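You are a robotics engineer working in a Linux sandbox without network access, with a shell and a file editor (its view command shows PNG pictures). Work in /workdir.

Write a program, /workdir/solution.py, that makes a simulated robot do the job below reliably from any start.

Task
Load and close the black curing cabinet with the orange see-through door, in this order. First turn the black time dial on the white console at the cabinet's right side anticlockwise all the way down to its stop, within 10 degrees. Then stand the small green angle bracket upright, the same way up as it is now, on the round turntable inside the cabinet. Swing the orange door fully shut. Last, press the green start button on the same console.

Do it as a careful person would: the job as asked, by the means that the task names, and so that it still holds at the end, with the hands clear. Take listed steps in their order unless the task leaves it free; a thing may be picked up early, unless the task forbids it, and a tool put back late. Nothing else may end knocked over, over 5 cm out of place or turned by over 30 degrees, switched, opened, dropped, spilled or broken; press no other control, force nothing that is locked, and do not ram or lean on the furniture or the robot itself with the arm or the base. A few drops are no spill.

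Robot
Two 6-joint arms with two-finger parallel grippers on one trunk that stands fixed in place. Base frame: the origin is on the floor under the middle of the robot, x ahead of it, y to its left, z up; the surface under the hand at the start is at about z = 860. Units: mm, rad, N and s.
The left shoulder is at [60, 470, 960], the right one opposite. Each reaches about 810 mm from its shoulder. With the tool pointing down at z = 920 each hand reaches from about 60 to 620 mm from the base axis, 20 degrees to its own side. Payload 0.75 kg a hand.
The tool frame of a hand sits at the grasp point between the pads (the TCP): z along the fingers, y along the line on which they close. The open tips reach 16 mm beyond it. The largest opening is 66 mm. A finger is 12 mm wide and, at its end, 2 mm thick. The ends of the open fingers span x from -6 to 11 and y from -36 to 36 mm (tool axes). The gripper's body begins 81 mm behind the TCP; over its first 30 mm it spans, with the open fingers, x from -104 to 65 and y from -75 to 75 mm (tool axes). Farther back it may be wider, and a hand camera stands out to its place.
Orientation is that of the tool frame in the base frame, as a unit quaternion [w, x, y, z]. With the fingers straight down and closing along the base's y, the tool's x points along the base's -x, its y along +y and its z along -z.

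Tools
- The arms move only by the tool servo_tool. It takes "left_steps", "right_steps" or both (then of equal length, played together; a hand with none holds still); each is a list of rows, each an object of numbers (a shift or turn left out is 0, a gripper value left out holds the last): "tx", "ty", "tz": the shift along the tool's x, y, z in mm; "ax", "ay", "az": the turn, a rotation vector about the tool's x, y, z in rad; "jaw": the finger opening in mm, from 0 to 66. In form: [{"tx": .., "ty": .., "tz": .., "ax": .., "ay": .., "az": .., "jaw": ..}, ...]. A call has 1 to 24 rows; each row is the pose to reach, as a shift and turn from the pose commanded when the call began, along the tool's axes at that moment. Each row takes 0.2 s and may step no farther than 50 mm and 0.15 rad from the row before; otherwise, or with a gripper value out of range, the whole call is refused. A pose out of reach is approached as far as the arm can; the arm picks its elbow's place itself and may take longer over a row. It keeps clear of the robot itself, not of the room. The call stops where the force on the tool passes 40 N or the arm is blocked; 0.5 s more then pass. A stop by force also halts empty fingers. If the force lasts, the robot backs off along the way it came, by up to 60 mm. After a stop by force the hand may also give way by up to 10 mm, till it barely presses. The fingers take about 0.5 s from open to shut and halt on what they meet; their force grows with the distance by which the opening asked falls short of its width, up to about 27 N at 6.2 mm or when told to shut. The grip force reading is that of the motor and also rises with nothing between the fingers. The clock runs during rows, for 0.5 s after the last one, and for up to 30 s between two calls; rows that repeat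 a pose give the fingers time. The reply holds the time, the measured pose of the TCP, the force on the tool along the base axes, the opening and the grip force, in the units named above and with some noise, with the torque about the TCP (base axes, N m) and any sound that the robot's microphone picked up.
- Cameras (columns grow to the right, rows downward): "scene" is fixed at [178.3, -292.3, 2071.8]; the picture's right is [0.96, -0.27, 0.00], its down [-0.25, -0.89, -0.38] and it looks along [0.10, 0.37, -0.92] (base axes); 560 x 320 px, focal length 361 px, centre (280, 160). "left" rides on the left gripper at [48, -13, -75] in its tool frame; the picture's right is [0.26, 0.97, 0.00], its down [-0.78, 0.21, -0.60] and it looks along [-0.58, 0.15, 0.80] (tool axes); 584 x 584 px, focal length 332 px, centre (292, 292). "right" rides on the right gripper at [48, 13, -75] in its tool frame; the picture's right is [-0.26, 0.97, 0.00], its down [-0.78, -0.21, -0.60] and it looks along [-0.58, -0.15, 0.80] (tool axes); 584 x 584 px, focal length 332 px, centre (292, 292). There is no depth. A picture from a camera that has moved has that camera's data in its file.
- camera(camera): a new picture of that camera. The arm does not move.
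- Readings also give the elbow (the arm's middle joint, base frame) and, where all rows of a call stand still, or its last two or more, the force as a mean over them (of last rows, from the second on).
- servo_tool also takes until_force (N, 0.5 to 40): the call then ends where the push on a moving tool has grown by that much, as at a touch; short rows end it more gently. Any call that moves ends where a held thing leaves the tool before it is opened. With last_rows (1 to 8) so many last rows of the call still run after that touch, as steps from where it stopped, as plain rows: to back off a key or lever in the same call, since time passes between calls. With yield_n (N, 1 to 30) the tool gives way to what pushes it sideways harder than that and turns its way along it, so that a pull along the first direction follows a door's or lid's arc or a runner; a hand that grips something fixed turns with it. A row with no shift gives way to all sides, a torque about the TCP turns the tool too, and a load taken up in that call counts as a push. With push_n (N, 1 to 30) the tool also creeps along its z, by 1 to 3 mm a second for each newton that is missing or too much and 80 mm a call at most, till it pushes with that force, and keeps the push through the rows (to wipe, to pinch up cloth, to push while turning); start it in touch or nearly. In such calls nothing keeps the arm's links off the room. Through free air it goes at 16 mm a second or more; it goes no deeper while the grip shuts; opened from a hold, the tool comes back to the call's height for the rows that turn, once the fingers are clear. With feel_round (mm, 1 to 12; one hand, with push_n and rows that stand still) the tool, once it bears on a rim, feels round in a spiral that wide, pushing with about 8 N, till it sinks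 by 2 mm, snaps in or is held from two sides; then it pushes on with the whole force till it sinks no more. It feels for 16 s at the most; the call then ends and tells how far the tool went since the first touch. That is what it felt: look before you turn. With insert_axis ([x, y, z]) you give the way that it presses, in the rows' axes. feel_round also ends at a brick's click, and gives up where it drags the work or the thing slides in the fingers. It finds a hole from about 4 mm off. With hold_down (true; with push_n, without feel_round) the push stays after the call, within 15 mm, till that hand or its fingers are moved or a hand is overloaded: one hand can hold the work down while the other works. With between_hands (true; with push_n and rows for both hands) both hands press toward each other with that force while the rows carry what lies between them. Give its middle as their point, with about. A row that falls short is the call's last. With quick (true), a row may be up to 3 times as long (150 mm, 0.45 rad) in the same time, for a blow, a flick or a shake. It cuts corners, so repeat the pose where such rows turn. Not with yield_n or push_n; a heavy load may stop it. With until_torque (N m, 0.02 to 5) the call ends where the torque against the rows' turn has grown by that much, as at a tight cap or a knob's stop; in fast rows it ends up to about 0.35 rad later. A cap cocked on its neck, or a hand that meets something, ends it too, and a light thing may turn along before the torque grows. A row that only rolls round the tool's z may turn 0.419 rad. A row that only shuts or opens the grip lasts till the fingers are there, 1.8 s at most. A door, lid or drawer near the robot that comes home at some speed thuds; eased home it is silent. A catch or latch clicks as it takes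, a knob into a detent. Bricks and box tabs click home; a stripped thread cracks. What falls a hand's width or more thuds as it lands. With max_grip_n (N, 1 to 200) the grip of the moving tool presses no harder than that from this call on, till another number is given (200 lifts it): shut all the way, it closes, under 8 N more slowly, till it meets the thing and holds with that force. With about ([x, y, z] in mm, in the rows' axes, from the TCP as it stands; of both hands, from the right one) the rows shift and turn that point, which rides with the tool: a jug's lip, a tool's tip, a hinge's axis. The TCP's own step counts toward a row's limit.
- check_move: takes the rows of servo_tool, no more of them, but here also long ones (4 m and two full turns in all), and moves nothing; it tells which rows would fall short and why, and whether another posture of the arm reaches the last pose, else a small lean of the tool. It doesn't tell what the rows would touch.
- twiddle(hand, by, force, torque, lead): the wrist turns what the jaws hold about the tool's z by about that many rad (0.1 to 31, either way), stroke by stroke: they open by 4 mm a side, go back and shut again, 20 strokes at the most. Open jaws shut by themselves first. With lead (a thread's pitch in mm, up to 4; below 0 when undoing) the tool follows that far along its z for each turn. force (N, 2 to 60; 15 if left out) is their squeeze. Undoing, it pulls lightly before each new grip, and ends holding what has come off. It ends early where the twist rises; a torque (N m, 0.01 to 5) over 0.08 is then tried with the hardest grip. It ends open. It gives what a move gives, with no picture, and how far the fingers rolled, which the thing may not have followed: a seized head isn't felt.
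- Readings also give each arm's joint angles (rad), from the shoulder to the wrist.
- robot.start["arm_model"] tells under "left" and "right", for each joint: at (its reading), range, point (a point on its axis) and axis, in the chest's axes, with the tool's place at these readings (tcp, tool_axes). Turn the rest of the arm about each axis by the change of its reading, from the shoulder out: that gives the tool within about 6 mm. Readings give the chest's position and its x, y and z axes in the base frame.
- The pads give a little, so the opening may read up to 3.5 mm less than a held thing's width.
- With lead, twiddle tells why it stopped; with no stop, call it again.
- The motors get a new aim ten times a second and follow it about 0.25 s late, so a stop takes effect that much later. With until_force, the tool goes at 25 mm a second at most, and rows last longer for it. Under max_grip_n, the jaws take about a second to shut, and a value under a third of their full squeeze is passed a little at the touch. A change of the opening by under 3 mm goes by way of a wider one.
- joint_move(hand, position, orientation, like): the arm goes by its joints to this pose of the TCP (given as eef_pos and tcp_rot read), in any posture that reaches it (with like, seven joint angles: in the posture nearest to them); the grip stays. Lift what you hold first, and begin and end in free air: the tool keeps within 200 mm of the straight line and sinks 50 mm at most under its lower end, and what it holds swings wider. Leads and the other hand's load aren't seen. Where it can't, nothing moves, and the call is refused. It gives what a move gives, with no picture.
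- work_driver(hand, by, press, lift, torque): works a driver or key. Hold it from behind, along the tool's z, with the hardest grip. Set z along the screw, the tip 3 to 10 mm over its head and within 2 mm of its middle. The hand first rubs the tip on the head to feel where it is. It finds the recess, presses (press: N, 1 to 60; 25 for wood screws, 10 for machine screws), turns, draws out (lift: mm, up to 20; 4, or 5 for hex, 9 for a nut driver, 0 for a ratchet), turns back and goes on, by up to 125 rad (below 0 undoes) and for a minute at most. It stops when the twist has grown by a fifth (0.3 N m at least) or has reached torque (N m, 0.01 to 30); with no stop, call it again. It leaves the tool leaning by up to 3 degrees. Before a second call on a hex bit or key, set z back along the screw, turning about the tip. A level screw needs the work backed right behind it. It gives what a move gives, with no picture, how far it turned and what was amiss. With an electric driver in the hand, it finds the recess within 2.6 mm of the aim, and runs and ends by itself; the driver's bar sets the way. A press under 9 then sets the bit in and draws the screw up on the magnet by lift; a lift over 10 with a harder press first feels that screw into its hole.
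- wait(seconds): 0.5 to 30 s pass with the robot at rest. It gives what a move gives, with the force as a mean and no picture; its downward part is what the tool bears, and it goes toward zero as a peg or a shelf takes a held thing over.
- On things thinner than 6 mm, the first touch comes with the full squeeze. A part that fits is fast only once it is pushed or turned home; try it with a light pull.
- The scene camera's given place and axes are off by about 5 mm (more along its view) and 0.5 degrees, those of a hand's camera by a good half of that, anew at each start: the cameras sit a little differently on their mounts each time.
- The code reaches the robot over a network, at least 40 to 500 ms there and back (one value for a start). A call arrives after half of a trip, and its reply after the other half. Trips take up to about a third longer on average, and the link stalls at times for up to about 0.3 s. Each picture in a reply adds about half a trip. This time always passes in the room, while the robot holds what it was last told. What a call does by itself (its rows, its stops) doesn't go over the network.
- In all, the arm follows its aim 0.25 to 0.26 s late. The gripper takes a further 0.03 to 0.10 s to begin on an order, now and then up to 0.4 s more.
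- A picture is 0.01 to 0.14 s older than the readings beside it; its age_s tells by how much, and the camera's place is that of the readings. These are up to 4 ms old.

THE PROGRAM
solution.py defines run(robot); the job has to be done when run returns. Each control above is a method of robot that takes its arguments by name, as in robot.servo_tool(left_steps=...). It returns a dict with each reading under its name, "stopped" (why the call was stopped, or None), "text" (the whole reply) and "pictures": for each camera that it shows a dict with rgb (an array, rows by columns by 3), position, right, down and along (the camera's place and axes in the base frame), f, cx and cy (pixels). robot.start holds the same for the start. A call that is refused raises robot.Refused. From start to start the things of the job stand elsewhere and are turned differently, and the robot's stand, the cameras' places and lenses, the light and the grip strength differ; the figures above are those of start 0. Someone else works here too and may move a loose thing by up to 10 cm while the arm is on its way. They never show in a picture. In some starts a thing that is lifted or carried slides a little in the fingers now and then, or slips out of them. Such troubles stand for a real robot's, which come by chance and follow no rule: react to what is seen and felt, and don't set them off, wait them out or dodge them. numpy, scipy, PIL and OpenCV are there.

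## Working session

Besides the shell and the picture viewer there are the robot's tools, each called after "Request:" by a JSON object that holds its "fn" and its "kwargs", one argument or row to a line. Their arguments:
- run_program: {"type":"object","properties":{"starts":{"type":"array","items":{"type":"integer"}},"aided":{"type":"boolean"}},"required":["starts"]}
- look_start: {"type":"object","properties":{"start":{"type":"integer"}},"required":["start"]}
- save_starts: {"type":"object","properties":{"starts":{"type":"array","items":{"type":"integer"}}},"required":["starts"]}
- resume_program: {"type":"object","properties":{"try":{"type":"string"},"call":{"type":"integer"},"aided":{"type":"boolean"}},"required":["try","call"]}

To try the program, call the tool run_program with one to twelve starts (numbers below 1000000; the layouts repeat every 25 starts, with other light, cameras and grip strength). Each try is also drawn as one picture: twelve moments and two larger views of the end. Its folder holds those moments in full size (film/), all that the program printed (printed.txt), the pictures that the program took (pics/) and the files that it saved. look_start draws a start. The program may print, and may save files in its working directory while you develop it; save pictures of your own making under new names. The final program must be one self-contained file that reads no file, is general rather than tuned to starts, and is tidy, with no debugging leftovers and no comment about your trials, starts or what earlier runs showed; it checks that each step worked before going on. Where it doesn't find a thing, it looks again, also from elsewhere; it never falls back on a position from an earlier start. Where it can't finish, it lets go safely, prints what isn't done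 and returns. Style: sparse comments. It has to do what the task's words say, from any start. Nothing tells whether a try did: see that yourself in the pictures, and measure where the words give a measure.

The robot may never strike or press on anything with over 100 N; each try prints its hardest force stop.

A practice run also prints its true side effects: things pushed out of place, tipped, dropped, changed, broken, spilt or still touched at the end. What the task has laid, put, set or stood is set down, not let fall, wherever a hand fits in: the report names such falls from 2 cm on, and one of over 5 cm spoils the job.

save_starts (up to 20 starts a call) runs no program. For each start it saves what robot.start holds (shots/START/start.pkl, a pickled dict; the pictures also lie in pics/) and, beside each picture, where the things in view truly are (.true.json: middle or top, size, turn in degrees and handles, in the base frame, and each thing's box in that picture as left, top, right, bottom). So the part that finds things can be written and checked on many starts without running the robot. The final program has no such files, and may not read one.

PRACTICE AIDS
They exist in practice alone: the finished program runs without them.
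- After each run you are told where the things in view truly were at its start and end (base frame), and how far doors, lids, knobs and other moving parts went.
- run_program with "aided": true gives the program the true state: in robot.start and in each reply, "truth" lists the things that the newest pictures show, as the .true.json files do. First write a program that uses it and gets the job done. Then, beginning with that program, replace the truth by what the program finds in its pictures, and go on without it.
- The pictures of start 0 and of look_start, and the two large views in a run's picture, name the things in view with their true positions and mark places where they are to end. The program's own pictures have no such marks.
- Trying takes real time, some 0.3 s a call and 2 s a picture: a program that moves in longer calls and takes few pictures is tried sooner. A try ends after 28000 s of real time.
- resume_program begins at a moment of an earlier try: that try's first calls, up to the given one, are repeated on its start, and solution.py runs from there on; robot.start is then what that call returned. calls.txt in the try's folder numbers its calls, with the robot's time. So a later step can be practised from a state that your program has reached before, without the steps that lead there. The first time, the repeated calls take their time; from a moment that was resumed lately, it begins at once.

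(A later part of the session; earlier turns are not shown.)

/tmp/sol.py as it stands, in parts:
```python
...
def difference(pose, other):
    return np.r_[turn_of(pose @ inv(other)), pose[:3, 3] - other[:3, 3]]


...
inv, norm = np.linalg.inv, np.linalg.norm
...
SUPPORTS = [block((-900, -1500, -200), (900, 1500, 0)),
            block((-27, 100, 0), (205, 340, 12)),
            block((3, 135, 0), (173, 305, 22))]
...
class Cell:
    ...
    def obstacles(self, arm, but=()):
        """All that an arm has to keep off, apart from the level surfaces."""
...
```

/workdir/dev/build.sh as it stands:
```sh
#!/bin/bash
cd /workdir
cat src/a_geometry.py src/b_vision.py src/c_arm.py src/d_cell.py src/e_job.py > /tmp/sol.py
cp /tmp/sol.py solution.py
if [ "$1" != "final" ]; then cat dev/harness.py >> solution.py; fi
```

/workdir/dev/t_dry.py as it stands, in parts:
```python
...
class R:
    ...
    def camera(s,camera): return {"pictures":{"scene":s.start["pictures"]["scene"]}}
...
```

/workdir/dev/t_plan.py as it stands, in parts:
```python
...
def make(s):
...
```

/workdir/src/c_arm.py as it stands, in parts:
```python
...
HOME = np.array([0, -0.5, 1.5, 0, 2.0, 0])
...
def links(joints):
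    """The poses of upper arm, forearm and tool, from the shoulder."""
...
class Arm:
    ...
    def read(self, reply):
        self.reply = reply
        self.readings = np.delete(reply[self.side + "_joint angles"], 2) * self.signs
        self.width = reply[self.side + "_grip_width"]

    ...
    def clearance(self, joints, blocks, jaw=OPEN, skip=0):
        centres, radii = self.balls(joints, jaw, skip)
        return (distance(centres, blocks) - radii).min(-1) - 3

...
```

```bash
cd /workdir && cat src/a_geometry.py src/d_cell.py
```

```text
"""Sets the curing cabinet's dial, loads the green bracket, shuts the door and starts the cure.

Places are 4x4 poses in the cabinet's frame: its origin is on the bench under the dial's pivot, x points
into the cabinet, y to its left and z up. The console's face serves as a target on which each arm learns
where the cabinet stands and how far its joints are from their readings.
"""
from collections import namedtuple
from contextlib import contextmanager, suppress
from functools import partial
from itertools import product

import cv2
import numpy as np
from scipy.ndimage import map_coordinates
from scipy.optimize import least_squares
from scipy.spatial.transform import Rotation

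DEG = np.pi / 180
X, Y, Z = 0, 1, 2


class Trouble(Exception):
    """A step did not go as planned."""


class Hopeless(Exception):
    """A step cannot be done, and trying again could do harm."""


def spin(axis, angle):
    angle = np.asarray(angle, float)
    pose = np.tile(np.eye(4), angle.shape + (1, 1))
    i, j = (axis + 1) % 3, (axis + 2) % 3
    pose[..., i, i] = pose[..., j, j] = np.cos(angle)
    pose[..., j, i] = np.sin(angle)
    pose[..., i, j] = -np.sin(angle)
    return pose


def shift(x, y, z):
    offset = np.stack(np.broadcast_arrays(x, y, z), -1)
    pose = np.tile(np.eye(4), offset.shape[:-1] + (1, 1))
    pose[..., :3, 3] = offset
    return pose


def pose_of(turn, place=(0, 0, 0)):
    pose = shift(*place)
    pose[:3, :3] = Rotation.from_rotvec(turn).as_matrix()
    return pose


def turn_of(pose):
    return Rotation.from_matrix(pose[..., :3, :3]).as_rotvec()


def nudge(pose, change):
    """Turns a pose about its own origin and shifts it, both in the outer frame's axes."""
    moved = pose_of(change[:3]) @ pose
    moved[:3, 3] = pose[:3, 3] + change[3:]
    return moved


def difference(pose, other):
    return np.r_[turn_of(pose @ inv(other)), pose[:3, 3] - other[:3, 3]]


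def apply(pose, points):
    points = np.asarray(points, float)
    if points.ndim == 1:
        return pose[..., :3, :3] @ points + pose[..., :3, 3]
    return points @ np.swapaxes(pose[..., :3, :3], -1, -2) + pose[..., None, :3, 3]


def pointing(yaw, pitch, roll=0.0):
    """A tool whose fingers point along the compass direction yaw, pitch below level."""
    return spin(Z, yaw) @ spin(Y, np.pi / 2 + np.asarray(pitch)) @ spin(Z, roll)


def between(first, last):
    change = difference(last, first)
    count = int(max(norm(change[3:]) / 8, norm(change[:3]) / 0.05)) + 2
    return np.array([nudge(first, change * part) for part in np.linspace(0, 1, count)])


def heading_of(pose):
    return np.arctan2(pose[..., 1, 0], pose[..., 0, 0])


def wrap(angle):
    return (angle + np.pi) % (2 * np.pi) - np.pi


def block(low, high, pose=np.eye(4)):
    low, high = np.array(low, float), np.array(high, float)
    return inv(pose @ shift(*(low + high) / 2)), (high - low) / 2


def distance(points, blocks):
    into, half = (np.array(column, np.float32) for column in zip(*blocks))
    local = into[:, :3, :3] @ points.reshape(-1, 3).T.astype(np.float32) + into[:, :3, 3:]
    outside = np.maximum(np.abs(local) - half[..., None], 0)
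    return np.sqrt((outside * outside).sum(1).min(0)).reshape(points.shape[:-1])


inv, norm = np.linalg.inv, np.linalg.norm

BENCH_HEIGHT = 860.0
BENCH_EDGE = -232.0

# The console's face: origin at the dial's pivot, x to the right, y up the slope, z out of the face.
PANEL = shift(0, 0, 58) @ spin(Z, -90 * DEG) @ spin(X, 48 * DEG)
FACE = (-97.0, 97.0, -38.0, 92.3)
DISPLAY = (-77.9, 53.7, 42.7, 75.4)
SWITCH_PLATE = (-77.4, -57.7, -11.9, 11.9)
BUTTON = np.array([67.6, 0.0, 7.5])
RIB_TOP = 25.0
DIAL_STOP = -50 * DEG

PLATE = np.array([88.0, 220.0, 22.0])
HINGE = np.array([-36.0, 338.0, 0.0])
DOOR_WIDTH, DOOR_BOTTOM, DOOR_TOP = 236.0, 13.0, 249.0

# A bracket: origin under its middle, x toward its upright leg, y along its length.
BRACKET = np.array([(x, y, z) for y in (-24.6, 24.6) for x, z in
                    ((-17.6, 0.4), (17.6, 0.4), (17.6, 35.6), (13.2, 35.6), (-17.6, 4.8))])

SUPPORTS = [block((-900, -1500, -200), (900, 1500, 0)),
            block((-27, 100, 0), (205, 340, 12)),
            block((3, 135, 0), (173, 305, 22))]
FURNITURE = [block((-28, 100, 0), (205, 114, 250)),
             block((-28, 326, 0), (205, 340, 250)),
             block((-28, 100, 238), (205, 340, 250)),
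             block((190, 100, 0), (205, 340, 250)),
             block((-100, -41, -60), (100, 95, 0), PANEL),
             block((-28, -112, 0), (130, 100, 28)),
             block((62, -100, 0), (130, 100, 130)),
             block((-78, -12, 0), (-57, 18, 24), PANEL),
             block((-36, -1500, 0), (400, -236, 12)),
             block((-18, -412, 0), (195, -304, 150)),
             block((12, -440, 0), (170, -277, 150)),
             block((38, -465, 0), (400, -252, 150)),
             block((-48, -1500, 0), (400, -430, 170)),
             block((-35, 390, 0), (400, 1500, 135)),
             block((-20, -1500, 560), (400, 1500, 900)),
             block((240, -1500, 0), (400, 1500, 900))]
CONTROLS = [block((-15, -15, 0), (15, 15, RIB_TOP), PANEL), block((56, -12, 0), (80, 12, 8), PANEL)]


def door_pose(angle):
    """The door's outer face lies in x = 0 of this pose and runs from the hinge along -y."""
    return shift(*HINGE) @ spin(Z, -np.asarray(angle))


DOOR = [block((0, -DOOR_WIDTH - 1, 0), (6, 0, DOOR_TOP)), block((-43, -213, 76), (0, -199, 186))]


def door_blocks(angle):
    return [(into @ inv(door_pose(angle)), half) for into, half in DOOR]


def bracket_block(pose):
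    return block((-18, -25, 0), (18, 25, 36), pose)


def in_cabinet(place):
    return place[X] > -50 and 112 < place[Y] < 328


CONSOLE = apply(PANEL, (0, 35, 0))
CLUTTER = block((-900, -1500, -200), (900, 1500, 35))
GAZE = np.array([0, -0.34, 0.94])
AMPLE = 20.0


class Cell:
    """What is known of the room, and the ways to move and look about in it."""

    def __init__(self, robot):
        self.robot = robot
        self.arms = [Arm(robot, "right"), Arm(robot, "left")]
        self.cabinet = shift(0, 0, BENCH_HEIGHT)
        self.unexplored = True
        self.door = None
        self.brackets = {}

    def put_cabinet(self, pose):
        self.cabinet = pose
        for arm in self.arms:
            if not arm.sightings:
                arm.origin = inv(pose) @ arm.shoulder

    def by_nearness(self, place):
        return sorted(self.arms, key=lambda arm: norm(arm.origin[:3, 3] - place) - 300 * arm.calibrated)

    def obstacles(self, arm, but=()):
        """All that an arm has to keep off, apart from the level surfaces."""
        blocks = [block((-75, -75, -100), (75, 75, 30), arm.origin)]
        if self.unexplored:
            return blocks + [block((200, -1500, 0), (900, 1500, 260), inv(self.cabinet) @ shift(0, 0, BENCH_HEIGHT))]
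        blocks += FURNITURE + (CONTROLS if "controls" not in but else [])
        if "door" not in but:
            for angle in np.arange(0, 106, 15) * DEG if self.door is None else [self.door]:
                blocks += door_blocks(angle)
        return blocks + [bracket_block(pose) for colour, pose in self.brackets.items() if colour not in but]

    def room(self, arm, joints, jaw=OPEN, but=()):
        """The margin in mm that joint positions leave to the obstacles and to the joints' limits."""
        return np.min([arm.slack(joints), arm.clearance(joints, self.obstacles(arm, but), jaw),
                       arm.clearance(joints, SUPPORTS, jaw, skip=4) + 6], axis=0)

    def path_room(self, arm, path, jaw=OPEN, but=()):
        if arm.slack(path).min() < -2 or not smooth(path):
            return -np.inf
        return self.room(arm, path, jaw, but).min()

    def ways_out(self, arm, joints, blocks):
        """Retreats from a pose that get little closer to anything; from under the cabinet's roof they start level."""
        tool, paths = arm.tool_at(joints), [arm.rearing(joints, rise) for rise in (110, 260)]
        roofed = in_cabinet(tool[:3, 3]) and tool[Z, 3] < DOOR_TOP
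        backs = [-tool[:3, 2] * (1, 1, 0)] + [np.array([-0.7, side, 0]) for side in (-0.15, 0, 0.15) if roofed]
        for back, away, up in product(backs, (190, 300) if roofed else (0, 90, 190, 300), (15, 70, 160, 280)):
            corner, end = shift(*0.7 * roofed * away * back) @ tool, shift(*away * back + (0, 0, up)) @ tool
            paths.append(arm.solve(np.vstack([between(tool, corner), between(corner, end)])))
        ways = [(arm.clearance(path, blocks, arm.jaw).min(), path) for path in paths
                if arm.slack(path).min() > min(arm.slack(joints), 0) - 1 and smooth(path)]
        least = min(arm.clearance(joints, blocks, arm.jaw), AMPLE)
        least = min(least - max(least / 2, 3), max([-10] + [margin - 2 for margin, _ in ways]))
        return [joints[None]] + [path for margin, path in ways if margin > least]

    def route(self, arm, goal):
        """A free joint path to a goal: straight retreats at both ends, joined in free air."""
        other, = (each for each in self.arms if each is not arm)
        blocks = self.obstacles(arm) + other.blocks() + SUPPORTS
        options = []
        for out, back in product(self.ways_out(arm, arm.joints, blocks), self.ways_out(arm, goal, blocks)):
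            for stops in ((out[-1], back[-1]), (out[-1], HOME, back[-1])):
                middle = np.vstack([sweep(*pair) for pair in zip(stops, stops[1:])])
                options.append((len(out) + len(back) + len(middle), middle, np.vstack([out, middle, back[::-1]])))
        best = (0, None)
        for _, middle, path in sorted(options, key=lambda option: option[0]):
            margin = arm.clearance(middle, blocks + [CLUTTER], arm.jaw).min()
            if margin > AMPLE + arm.doubt:
                return path
            if margin > best[0]:
                best = (margin, path)
        if best[1] is None:
            raise Trouble(f"the {arm.side} arm has no free way")
        return best[1]

    def park(self, arm):
        if np.abs(arm.joints - HOME).max() > 0.12:
            arm.follow(self.route(arm, HOME))

    def go(self, arm, goal):
        for other in self.arms:
            if other is not arm:
                self.park(other)
        arm.follow(self.route(arm, goal))

    def viewpoints(self, arm, place, ranges, rolls=(0,)):
        """Joint positions in free air from which the hand's camera sees a place beyond its fingers."""
        turn, pitch, roll, far = np.array(list(product(range(-90, 91, 15), range(45, 106, 15), rolls, ranges))).T
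        tools = pointing(arm.bearing(place) + turn * DEG, pitch * DEG, roll * DEG)
        tools[:, :3, 3] = place - (tools[:, :3, :3] @ apply(arm.mount, np.outer(far, GAZE))[..., None])[..., 0]
        joints = arm.solve(tools)
        good = (arm.slack(joints) > 8) & (abs(joints[:, 3]) < 1.7)
        if not self.unexplored:
            rays = place + ((tools @ arm.mount)[:, None, :3, 3] - place) * np.linspace(0.25, 1, 16)[:, None]
            leaf = [] if self.door is None else door_blocks(self.door)[:1]
            good &= distance(rays, FURNITURE + leaf).min(1) > 12
        joints = joints[good]
        return joints[arm.clearance(joints, self.obstacles(arm) + SUPPORTS + [CLUTTER]) > AMPLE + 5 + arm.doubt]

    def look(self, place, ranges=(220, 280, 350, 430), arms=None, side=(0, 0, 1)):
        """A close view of a place, from about the given side, and the arm that took it; or None twice."""
        place = np.asarray(place, float)
        for arm in arms or self.by_nearness(place):
            options = self.viewpoints(arm, place, ranges)
            if len(options):
                rays = (arm.tool_at(options) @ arm.mount)[:, :3, 3] - place
                far = norm(rays, axis=1)
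                cost = far / 150 - 2.5 * rays @ side / far + np.abs(options - arm.joints).max(1) / 2
                arm.jaw = OPEN
                self.go(arm, options[cost.argmin()])
                return arm.view(), arm
        return None, None

    def scene_view(self, picture=None):
        picture = picture or self.robot.camera(camera="scene")["pictures"]["scene"]
        return View(picture, inv(self.cabinet) @ camera_pose(picture))

    def display_hints(self):
        """Places in the base frame that may hold the console: where a display glows, then all along the bench."""
        start = self.robot.start["pictures"]
        for picture in start.values():
            view = self.scene_view(picture)
            yield from apply(self.cabinet, np.reshape(view.display_places(), (-1, 3)))
        yield from apply(self.cabinet, np.reshape(self.scene_view().display_places(), (-1, 3)))
        for x, y in product((560, 420, 700), (-280, 60, -600, 400, 700)):
            yield np.array([x, y, BENCH_HEIGHT + 100])

    def find_console(self):
        for arm in self.arms:
            arm.follow(arm.rearing(arm.joints, max(335 - arm.tool[Z, 3], 10)))
        middle = apply(PANEL, (np.mean(DISPLAY[:2]), np.mean(DISPLAY[2:]), 0))
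        for hint in self.display_hints():
            view, arm = self.look(apply(inv(self.cabinet), hint), ranges=(340, 400, 470, 550))
            for place in apply(self.cabinet, np.reshape(view.display_places() if view else [], (-1, 3))):
                self.put_cabinet(shift(*(place - middle)[:2], BENCH_HEIGHT))
                view.pose = arm.tool @ arm.mount
                if arm.learn(view):
                    self.put_cabinet(arm.shoulder @ inv(arm.origin))
                    self.unexplored = False
                    return
        raise Trouble("the console was not found")

    def calibrate(self, arm):
        """Views the console from postures as unlike each other as possible."""
        if arm.calibrated:
            return
        options = self.viewpoints(arm, CONSOLE, (210, 270, 340), rolls=(-35, 0, 35))
        rays = apply(inv(PANEL), (arm.tool_at(options) @ arm.mount)[:, :3, 3]) - (0, 35, 0)
        options = options[rays[:, Z] > 0.72 * norm(rays, axis=1)]
        seen, tried = 0, [sighting[0] for sighting in arm.sightings] or [arm.joints]
        while seen < 4:
            if len(tried) > 9 or not len(options):
                raise Trouble(f"the {arm.side} hand gets no good view of the console")
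            novelty = norm((options[:, None] - tried) * (3, 2, 2, 1, 1.5, 1), axis=2).min(1)
            tried.append(options[(novelty - 0.3 * norm(options - arm.joints, axis=1)).argmax()])
            arm.jaw = OPEN
            self.go(arm, tried[-1])
            seen += arm.learn(arm.view())
        arm.calibrated = True
        self.put_cabinet(arm.shoulder @ inv(arm.origin))

    def measure_door(self):
        """Finds the door's angle in a view of its face."""
        expected = self.door
        for guess in ([] if expected is None else [expected]) + [70 * DEG, 10 * DEG, 100 * DEG]:
            place, normal = apply(door_pose(guess), (0, -130, 120)), door_pose(guess)[:3, 0]
            arm = self.by_nearness(place)[0]
            side = normal * np.sign(normal @ (arm.origin[:3, 3] - place)) * 0.7 + (0, 0, 0.7)
            view, _ = self.look(place, (350, 410, 470), side=side)
            angle = view and view.door_angle()
            if angle is not None:
                self.door = max(angle, 0.0)
                return
        raise Trouble("the door was not found")
```

View /workdir/runs/027_start523/film/07_119s.png

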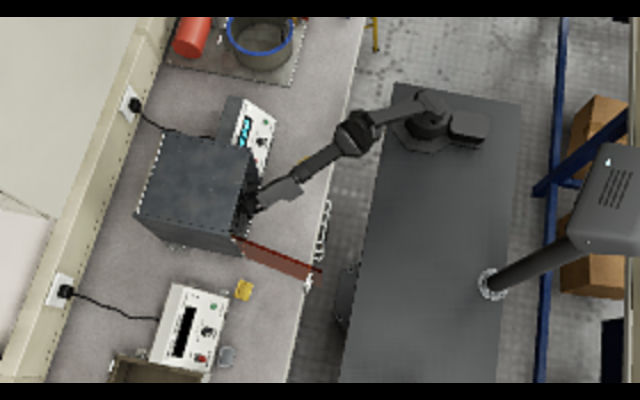

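```bash
cd /workdir && cp solution.py dev/final_027.py && cmp solution.py runs/027_start523/solution.py && echo same && cat > solution.py <<'E'
def run(robot):
    print(robot.start["text"])
    print(robot.wait(seconds=1)["text"])
    robot.camera(camera="right")
    robot.camera(camera="scene")
E
python - <<'E'
import sys,json; sys.path.insert(0,'/tmp')
print(open('runs/027_start523/pics/086_right.json').read())
E
sed -n 18,70p runs/027_start521/calls.txt | tr '\n' ';'
```

```text
same
{"position": [519.1, -28.8, 931.6], "right": [0.0401, 0.9859, 0.1621], "down": [0.13, -0.166, 0.9775], "along": [0.9907, -0.0182, -0.1349], "f": 332.2, "cx": 292.0, "cy": 292.0, "age_s": 0.047}
18 32.9 s servo_tool;19 34.0 s servo_tool;20 35.0 s servo_tool;21 36.0 s servo_tool;22 37.1 s servo_tool;23 38.5 s servo_tool;24 39.5 s servo_tool;25 41.0 s servo_tool;26 42.2 s servo_tool;27 43.5 s servo_tool;28 46.7 s servo_tool;29 48.7 s servo_tool;30 49.7 s joint_move;31 51.0 s servo_tool;32 52.6 s servo_tool;33 53.8 s servo_tool;34 55.2 s servo_tool;35 55.5 s camera;36 57.4 s servo_tool;37 58.7 s servo_tool;38 60.1 s servo_tool;39 61.4 s servo_tool;40 64.8 s servo_tool;41 66.0 s servo_tool;42 67.0 s joint_move;43 68.6 s servo_tool;44 71.5 s servo_tool;45 71.8 s camera;46 74.3 s servo_tool;47 75.5 s servo_tool;48 77.0 s servo_tool;49 78.3 s servo_tool;50 79.7 s servo_tool;51 80.9 s servo_tool;52 81.9 s joint_move;53 83.5 s servo_tool;54 86.5 s servo_tool;55 86.7 s camera;56 92.1 s servo_tool;57 94.9 s servo_tool;58 95.2 s camera;59 98.6 s servo_tool;60 98.9 s camera;61 100.5 s servo_tool;62 100.8 s camera;63 106.6 s servo_tool;64 110.2 s servo_tool;65 110.5 s camera;66 114.7 s servo_tool;67 115.0 s camera;68 116.9 s servo_tool;69 117.9 s servo_tool;70 118.2 s camera;
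```

Request:
{"fn": "resume_program", "kwargs": {
  "try": "027_start523",
  "call": 70
}}

```text
start 523: the program ran to its end; ended at 117 s after 3 calls; force stops 1, the hardest at 40 N; side effects: bracket is still touched; picture: runs/028_start523/film.png
truly, at the start (base frame, mm): curing cabinet time dial middle [534.0, -260.0, 925.0], turned to 100.0 degrees (shut 0.0, open 100.0); resin bracket middle [430.0, -382.0, 878.0], turned 143.0 degrees; curing cabinet door middle [386.0, 96.0, 991.0], turned to 100.0 degrees (shut 0.0, open 105.0); curing cabinet start button middle [538.0, -327.0, 921.0], slid to -0.0 (shut 0.0, open 3.0); filament dryer power switch middle [535.0, 367.0, 920.0], turned to -0.0 degrees (shut 0.0, open 44.0); filament spool middle [405.0, 620.0, 885.0], turned -90.0 degrees; resin bracket middle [483.0, 350.0, 878.0], turned -88.0 degrees; filament dryer lid middle [627.0, 515.0, 951.0], turned to -0.0 degrees (shut 0.0, open 92.0); filament dryer heat dial middle [541.0, 300.0, 921.0], turned to -0.0 degrees (shut 0.0, open 100.0); filament dryer start button middle [544.0, 233.0, 917.0], slid to -0.0 (shut 0.0, open 3.0); resin bracket middle [483.0, 170.0, 878.0], turned -95.0 degrees; vacuum chamber lid middle [621.0, -620.0, 977.0], turned to -0.0 degrees (shut 0.0, open 92.0); filament printer start button middle [507.0, 830.0, 927.0], slid to -0.0 (shut 0.0, open 3.0)
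truly, at the end (base frame, mm): curing cabinet time dial middle [534.0, -260.0, 925.0], turned to -0.0 degrees (shut 0.0, open 100.0); resin bracket middle [613.0, -30.0, 905.0], turned 99.0 degrees; curing cabinet turntable plate top [630.0, -40.0, 882.0], turned -90.0 degrees; curing cabinet door middle [386.0, 96.0, 991.0], turned to 100.0 degrees (shut 0.0, open 105.0); curing cabinet turntable middle [630.0, -40.0, 878.0], turned to 0.0 degrees (shut 0.0, open 360.0); resin bracket middle [483.0, 170.0, 878.0], turned -95.0 degrees; print bench motor mount drawer middle [500.0, -120.0, 693.0], slid to 0.0 (shut 0.0, open 328.0); filament dryer start button middle [544.0, 233.0, 917.0], slid to -0.0 (shut 0.0, open 3.0); curing cabinet cord middle [811.0, -268.0, 872.0]; filament dryer heat dial middle [541.0, 300.0, 921.0], turned to -0.0 degrees (shut 0.0, open 100.0); print bench tape drawer middle [500.0, -120.0, 558.0], slid to 0.0 (shut 0.0, open 328.0); filament dryer cord middle [811.0, 292.0, 872.0]; filament spool middle [405.0, 620.0, 885.0], turned -90.0 degrees; resin bracket middle [483.0, 350.0, 878.0], turned -88.0 degrees; filament dryer power switch middle [535.0, 367.0, 920.0], turned to -0.0 degrees (shut 0.0, open 44.0); curing cabinet plug middle [931.0, -280.0, 960.0], turned -90.0 degrees
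truly, parts that move: curing cabinet time dial turns from 0 (shut) to 100 (open) degrees: 100 at the start, -0 to 100 on the way, -0 at the end; curing cabinet door turns from 0 (shut) to 105 (open) degrees: 100 at the start, 100 to 100 on the way, 100 at the end; curing cabinet start button slides from 0 (shut) to 3 (open) mm: -0 at the start, -0 to -0 on the way, -0 at the end; filament dryer power switch turns from 0 (shut) to 44 (open) degrees: -0 at the start, -0 to -0 on the way, -0 at the end; filament dryer lid turns from 0 (shut) to 92 (open) degrees: -0 at the start, -0 to -0 on the way, -0 at the end; filament dryer heat dial turns from 0 (shut) to 100 (open) degrees: -0 at the start, -0 to -0 on the way, -0 at the end; filament dryer start button slides from 0 (shut) to 3 (open) mm: -0 at the start, -0 to -0 on the way, -0 at the end; vacuum chamber lid turns from 0 (shut) to 92 (open) degrees: -0 at the start, -0 to -0 on the way, -0 at the end
clock: 113.7
left_eef_pos: [244.5, 470.3, 1215.6]
left_tcp_rot: [0.068, -0.001, 0.998, 0.002]
left_ft_force: [-0.4, 0.5, 1.1]
left_moment: [0.02, 0.07, -0.03]
left_grip_width: 65.9
left_gripper_force: 0.0
left_joint angles: [0.003, -0.51, 0.0, 1.508, -0.003, 2.009, 0.002]
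left_elbow: [-37.2, 469.0, 1250.7]
right_eef_pos: [605.0, -28.8, 909.5]
right_tcp_rot: [0.39, -0.068, 0.918, 0.022]
right_ft_force: [-8.8, -10.5, -1.8]
right_moment: [0.19, -0.26, 0.17]
right_grip_width: 49.0
right_gripper_force: 33.1
right_joint angles: [0.81, 1.0, 0.0, 0.649, -0.609, 0.913, 0.897]
right_elbow: [256.2, -262.9, 1070.7]
right joints allow a turn about the tool's z of: [2.094, -3.84]
chest position: [-0.1, 0.0, 959.9]
chest axes: [[1.0, 0.0, 0.0], [0.0, 1.0, 0.0], [0.0, 0.0, 1.0]]
stops so far: 1, the hardest at 40 N
stopped in row 2 (right hand): the force on the tool passed its limit at 40 N (the readings are from after the stop); the commanded pose is now the measured one
clock: 115.5
left_eef_pos: [244.5, 470.2, 1215.6]
left_tcp_rot: [0.068, -0.001, 0.998, 0.002]
left_ft_force: [1.0, 0.8, 0.2]
left_mean force: [0.88, 0.49, 0.84]
left_moment: [0.0, 0.0, -0.06]
left_grip_width: 65.9
left_gripper_force: 0.1
left_joint angles: [0.003, -0.51, 0.0, 1.508, -0.003, 2.009, 0.002]
left_elbow: [-37.2, 469.0, 1250.7]
right_eef_pos: [605.4, -29.0, 910.6]
right_tcp_rot: [0.39, -0.067, 0.918, 0.022]
right_ft_force: [-17.7, -18.8, -2.9]
right_mean force: [-19.22, -20.54, -3.02]
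right_moment: [0.17, -0.27, 0.18]
right_grip_width: 49.0
right_gripper_force: 33.5
right_joint angles: [0.81, 1.0, 0.0, 0.646, -0.607, 0.915, 0.895]
right_elbow: [256.2, -262.9, 1070.7]
chest position: [-0.1, 0.0, 959.9]
chest axes: [[1.0, 0.0, 0.0], [0.0, 1.0, 0.0], [0.0, 0.0, 1.0]]
stops so far: 1, the hardest at 40 N
```

Request:
{"fn": "resume_program", "kwargs": {
  "try": "027_start521",
  "call": 28
}}

```text
start 521: the program ran to its end; ended at 50 s after 3 calls; force stops 1, the hardest at 40 N; side effects: cure time is still touched; picture: runs/029_start521/film.png
truly, at the start (base frame, mm): curing cabinet time dial middle [634.0, -60.0, 925.0], turned to 100.0 degrees (shut 0.0, open 100.0); resin bracket middle [547.0, -330.0, 878.0], turned 142.0 degrees; curing cabinet turntable plate top [730.0, 160.0, 882.0], turned -90.0 degrees; curing cabinet door middle [486.0, 296.0, 991.0], turned to 100.0 degrees (shut 0.0, open 105.0); curing cabinet start button middle [638.0, -127.0, 921.0], slid to -0.0 (shut 0.0, open 3.0); silicone mould middle [500.0, -740.0, 879.0], turned -85.0 degrees; silicone mould middle [500.0, -630.0, 879.0], turned -90.0 degrees; vacuum chamber pump switch middle [613.0, -625.0, 925.0], turned to -0.0 degrees (shut 0.0, open 44.0); resin bracket middle [495.0, 244.0, 878.0], turned -95.0 degrees; vacuum chamber vent dial middle [655.0, -533.0, 931.0], turned to 90.0 degrees (shut 0.0, open 90.0); curing cabinet power switch middle [636.0, 7.0, 931.0], turned to 44.0 degrees (shut 0.0, open 44.0); motor mount middle [495.0, -1060.0, 870.0], turned -88.0 degrees
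truly, at the end (base frame, mm): curing cabinet time dial middle [634.0, -60.0, 925.0], turned to 50.7 degrees (shut 0.0, open 100.0); resin bracket middle [547.0, -330.0, 878.0], turned 142.0 degrees; curing cabinet turntable plate top [730.0, 160.0, 882.0], turned -90.0 degrees; curing cabinet door middle [486.0, 296.0, 991.0], turned to 100.0 degrees (shut 0.0, open 105.0); curing cabinet start button middle [638.0, -127.0, 921.0], slid to -0.0 (shut 0.0, open 3.0); curing cabinet power switch middle [636.0, 7.0, 931.0], turned to 44.0 degrees (shut 0.0, open 44.0); curing cabinet turntable middle [730.0, 160.0, 878.0], turned to 0.0 degrees (shut 0.0, open 360.0); print bench motor mount drawer middle [600.0, 80.0, 693.0], slid to 0.0 (shut 0.0, open 328.0); curing cabinet cord middle [911.0, -68.0, 872.0]; resin bracket middle [495.0, 244.0, 878.0], turned -95.0 degrees; vacuum chamber lid middle [721.0, -420.0, 977.0], turned to -0.0 degrees (shut 0.0, open 92.0); curing cabinet plug middle [1031.0, -80.0, 960.0], turned -90.0 degrees; print bench tape drawer middle [600.0, 80.0, 558.0], slid to 0.0 (shut 0.0, open 328.0); resin bracket middle [495.0, 424.0, 878.0], turned -88.0 degrees
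truly, parts that move: curing cabinet time dial turns from 0 (shut) to 100 (open) degrees: 100 at the start, 50.7 to 100 on the way, 50.7 at the end; curing cabinet door turns from 0 (shut) to 105 (open) degrees: 100 at the start, 100 to 100 on the way, 100 at the end; curing cabinet start button slides from 0 (shut) to 3 (open) mm: -0 at the start, -0 to -0 on the way, -0 at the end; vacuum chamber pump switch turns from 0 (shut) to 44 (open) degrees: -0 at the start, -0 to -0 on the way, -0 at the end; vacuum chamber vent dial turns from 0 (shut) to 90 (open) degrees: 90 at the start, 90 to 90 on the way, 90 at the end; curing cabinet power switch turns from 0 (shut) to 44 (open) degrees: 44 at the start, 44 to 44 on the way, 44 at the end; vacuum chamber lid turns from 0 (shut) to 92 (open) degrees: -0 at the start, -0 to -0 on the way, -0 at the end; curing cabinet turntable turns from 0 (shut) to 360 (open) degrees: 0 at the start, 0 to 0 on the way, 0 at the end
clock: 46.7
left_eef_pos: [247.7, 469.8, 1213.9]
left_tcp_rot: [0.066, 0.0, 0.998, -0.001]
left_ft_force: [0.7, -1.9, 0.7]
left_moment: [0.11, -0.07, 0.08]
left_grip_width: 66.0
left_gripper_force: 0.0
left_joint angles: [-0.002, -0.501, 0.0, 1.508, 0.002, 2.004, -0.002]
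left_elbow: [-33.1, 469.3, 1252.2]
right_eef_pos: [619.1, -55.5, 936.9]
right_tcp_rot: [0.414, 0.026, 0.91, 0.019]
right_ft_force: [17.0, 20.7, 7.2]
right_moment: [-0.14, 0.55, -0.18]
right_grip_width: 8.9
right_gripper_force: 32.7
right_joint angles: [0.791, 0.965, 0.0, 0.653, -0.695, 0.965, 1.087]
right_elbow: [259.5, -272.6, 1082.9]
right joints allow a turn about the tool's z of: [1.92, -4.014]
chest position: [-0.2, 0.1, 960.0]
chest axes: [[1.0, 0.0, 0.0003], [0.0, 1.0, 0.0001], [-0.0003, -0.0001, 1.0]]
heard: click
stops so far: 1, the hardest at 40 N
stopped in row 13 (right hand): the force on the tool passed its limit at 40 N (the readings are from after the stop); the commanded pose is now the measured one
clock: 48.5
left_eef_pos: [247.7, 469.8, 1213.9]
left_tcp_rot: [0.065, 0.0, 0.998, -0.001]
left_ft_force: [0.9, -2.2, 0.2]
left_mean force: [0.61, -1.98, 0.81]
left_moment: [0.09, -0.09, 0.11]
left_grip_width: 66.0
left_gripper_force: 0.0
left_joint angles: [-0.002, -0.503, 0.0, 1.51, 0.002, 2.004, -0.002]
left_elbow: [-33.1, 469.3, 1252.2]
right_eef_pos: [619.0, -55.5, 936.9]
right_tcp_rot: [0.414, 0.026, 0.91, 0.019]
right_ft_force: [15.5, 18.0, 5.5]
right_mean force: [17.08, 19.16, 5.99]
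right_moment: [-0.21, 0.31, -0.28]
right_grip_width: 8.9
right_gripper_force: 33.4
right_joint angles: [0.791, 0.963, 0.0, 0.656, -0.696, 0.963, 1.089]
right_elbow: [259.5, -272.6, 1082.9]
chest position: [-0.2, 0.1, 960.0]
chest axes: [[1.0, 0.0, 0.0002], [0.0, 1.0, 0.0], [-0.0002, 0.0, 1.0]]
stops so far: 1, the hardest at 40 N
```

```bash
cd /workdir && cp dev/final_027.py solution.py && cmp solution.py runs/027_start523/solution.py && echo restored && ls runs/028_start523/pics runs/029_start521/pics; sed -n 1,60p dev/t_plan.py
```

```text
restored
runs/028_start523/pics:
090_right.json
090_right.png
091_scene.json
091_scene.png

runs/029_start521/pics:
039_right.json
039_right.png
040_scene.json
040_scene.png
import sys,pickle,json,time; sys.path.insert(0,'/tmp'); sys.path.insert(0,'dev')
from sol import *
np.set_printoptions(suppress=True,linewidth=200,precision=1)
def truth(s):
    T={}
    for c in ['scene','left','right']:
        for t in json.load(open(f'shots/{s}/pics/000_{c}.true.json'))['things']: T[(t['name'],tuple(t.get('centre',t.get('top'))))]=t
    return list(T.values())
class R:
    class Refused(Exception): pass
def make(s):
    r=R(); r.start=pickle.load(open(f'shots/{s}/start.pkl','rb')); th=truth(s)
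    D=np.array([t for t in th if t['name']=='curing cabinet time dial'][0]['pivot'])-[0,0,58]
    j=Job(r); j.put_cabinet(shift(*D)); j.unexplored=False; j.door=100*DEG
    for t in th:
        if t['name']=='resin bracket' and t['yaw']!=-88:
            P=shift(*(np.array(t['centre'])-D-[0,0,18]))@spin(Z,(t['yaw']+90)*DEG)
            if t['yaw']!=-95: j.brackets['green']=P
            elif j.in_sweep(P[:3,3]): j.brackets['yellow']=P
    for a in j.arms: a.readings=HOME.copy()
    return j,D
def d(p): return f"{p.arm.side[0]} w{p.room:.0f} g{[i for i,g in enumerate(GRASPS+DRAGS) if g is p.grasp][0]} ({p.goal[0,3]:.0f},{p.goal[1,3]:.0f},{heading_of(p.goal)/DEG:.0f})"
if __name__=='__main__':
  for s in map(int,sys.argv[1:] or range(25)):
    j,D=make(s); t=time.time()
    arm = max(j.by_nearness(CONSOLE), key=lambda each: min(j.plan_twist(each, -DIAL_STOP)[0], -15)); arm.calibrated=True
    line=f'{s} {D[:2]} dial {arm.side[0]} {j.plan_twist(arm,50*DEG)[0]:.0f} |'
    try:
        for k in range(3):
            p=j.plan_delivery('green',j.brackets['green'],ON_TURNTABLE, norm(ON_TURNTABLE[:, :3, 3] - PLATE, axis=1) / 8); line+=' '+d(p); j.brackets['green']=p.goal; p.arm.calibrated=True
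            if on_turntable(p.goal): break
        if 'yellow' in j.brackets:
            home=j.brackets['yellow']; spots = ON_BENCH[[not j.in_sweep(spot[:3, 3]) for spot in ON_BENCH]]
            for k in range(3):
                p=j.plan_delivery('yellow',j.brackets['yellow'],spots,norm(spots[:, :3, 3] - home[:3, 3], axis=1) / 30); line+=' |Y '+d(p); j.brackets['yellow']=p.goal; p.arm.calibrated=True
                if not j.in_sweep(p.goal[:3,3]): break
        line+=' |door'
        for k in range(4):
            pushes = [(arm, *push) for arm in j.arms for push in j.door_pushes(arm,2)]
            if not pushes: line+=' NONE'; break
            arm, end, w, path = max(pushes, key=lambda push: push[2] + (100 if push[1] < 0 else -push[1] / DEG)); line+=f' {arm.side[0]}{end/DEG:.0f}({w:.0f})'; j.door=max(end,0)
            if end<0: break
        if 'yellow' in j.brackets:
            p=j.plan_delivery('yellow',j.brackets['yellow'],home[None],np.zeros(1)); line+=' |Y '+d(p)
    except Trouble as e: line+=' '+str(e)
    print(line,'%.1fs'%(time.time()-t),flush=True)
```

```bash
cd /workdir && bash dev/build.sh final && cmp solution.py dev/final_027.py && echo "build identical" && python - <<'E'
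import sys; sys.path.insert(0,'dev'); sys.path.insert(0,'/tmp')
from t_plan import *
for s,q,jaw,but in ((23,[0.81,1.0,0.649,-0.609,0.913,0.897],49,['green']),(21,[0.791,0.965,0.653,-0.695,0.965,1.087],9,['controls'])):
    j,D=make(s); a=j.arms[0]; q=np.array(q)
    print(s,'clearance to furniture',a.clearance(q,j.obstacles(a,but),jaw).round(1),'to supports',a.clearance(q,SUPPORTS,jaw,skip=4).round(1))
    J=np.array([difference(links(q+1e-4*e)[2],links(q)[2])/1e-4 for e in np.eye(6)]).T; J[3:]/=1000
    print(' N per N m at each joint', norm(inv(J.T)[3:],axis=0))
J=np.array([difference(links(HOME+1e-4*e)[2],links(HOME)[2])/1e-4 for e in np.eye(6)]).T; J[3:]/=1000
print('home', norm(inv(J.T)[3:],axis=0))
a=cv2.imread('runs/028_start523/pics/090_right.png'); b=cv2.imread('runs/029_start521/pics/039_right.png')
cv2.imwrite('/tmp/stops.png',np.hstack([(255*(a/255.)**.65).astype(np.uint8),b]))
E
```

```text
build identical
23 clearance to furniture 23.9 to supports 39.3
 N per N m at each joint [ 1.7  7.5 14.7  3.5  6.3  5.8]
21 clearance to furniture 10.8 to supports 72.1
 N per N m at each joint [ 1.7  7.4 14.6  3.5  5.9  6.1]
home [6.2 3.4 5.4 1.  3.5 5.7]
```

View /tmp/stops.png

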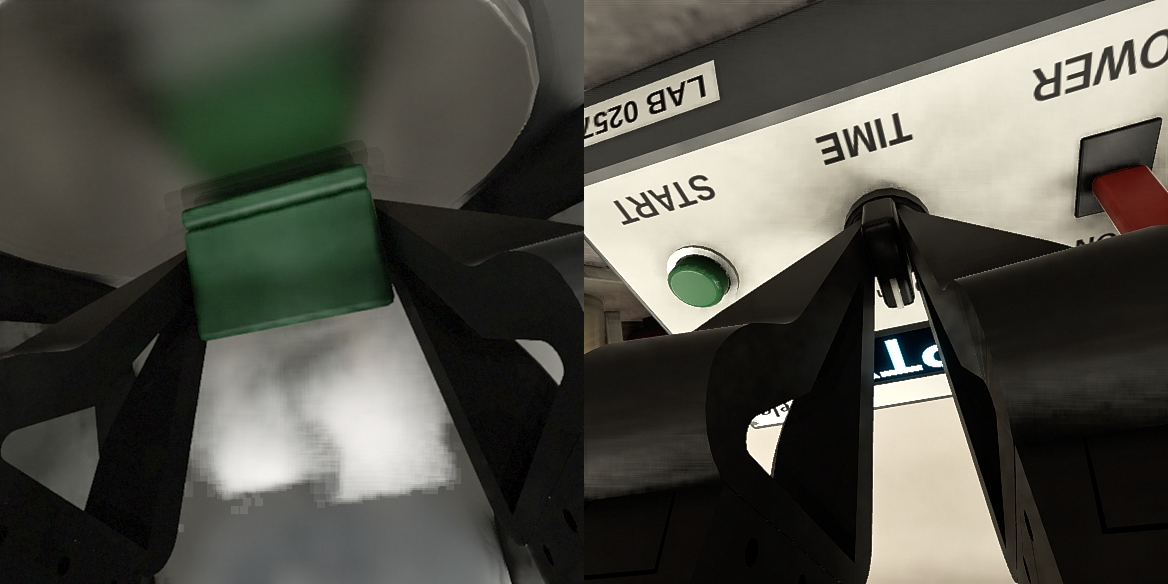

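```bash
cd /workdir && ls runs | grep -E "start7[0-2][0-9]$" ; cmp solution.py dev/final_027.py && echo "final in place"
```

```text
final in place
```

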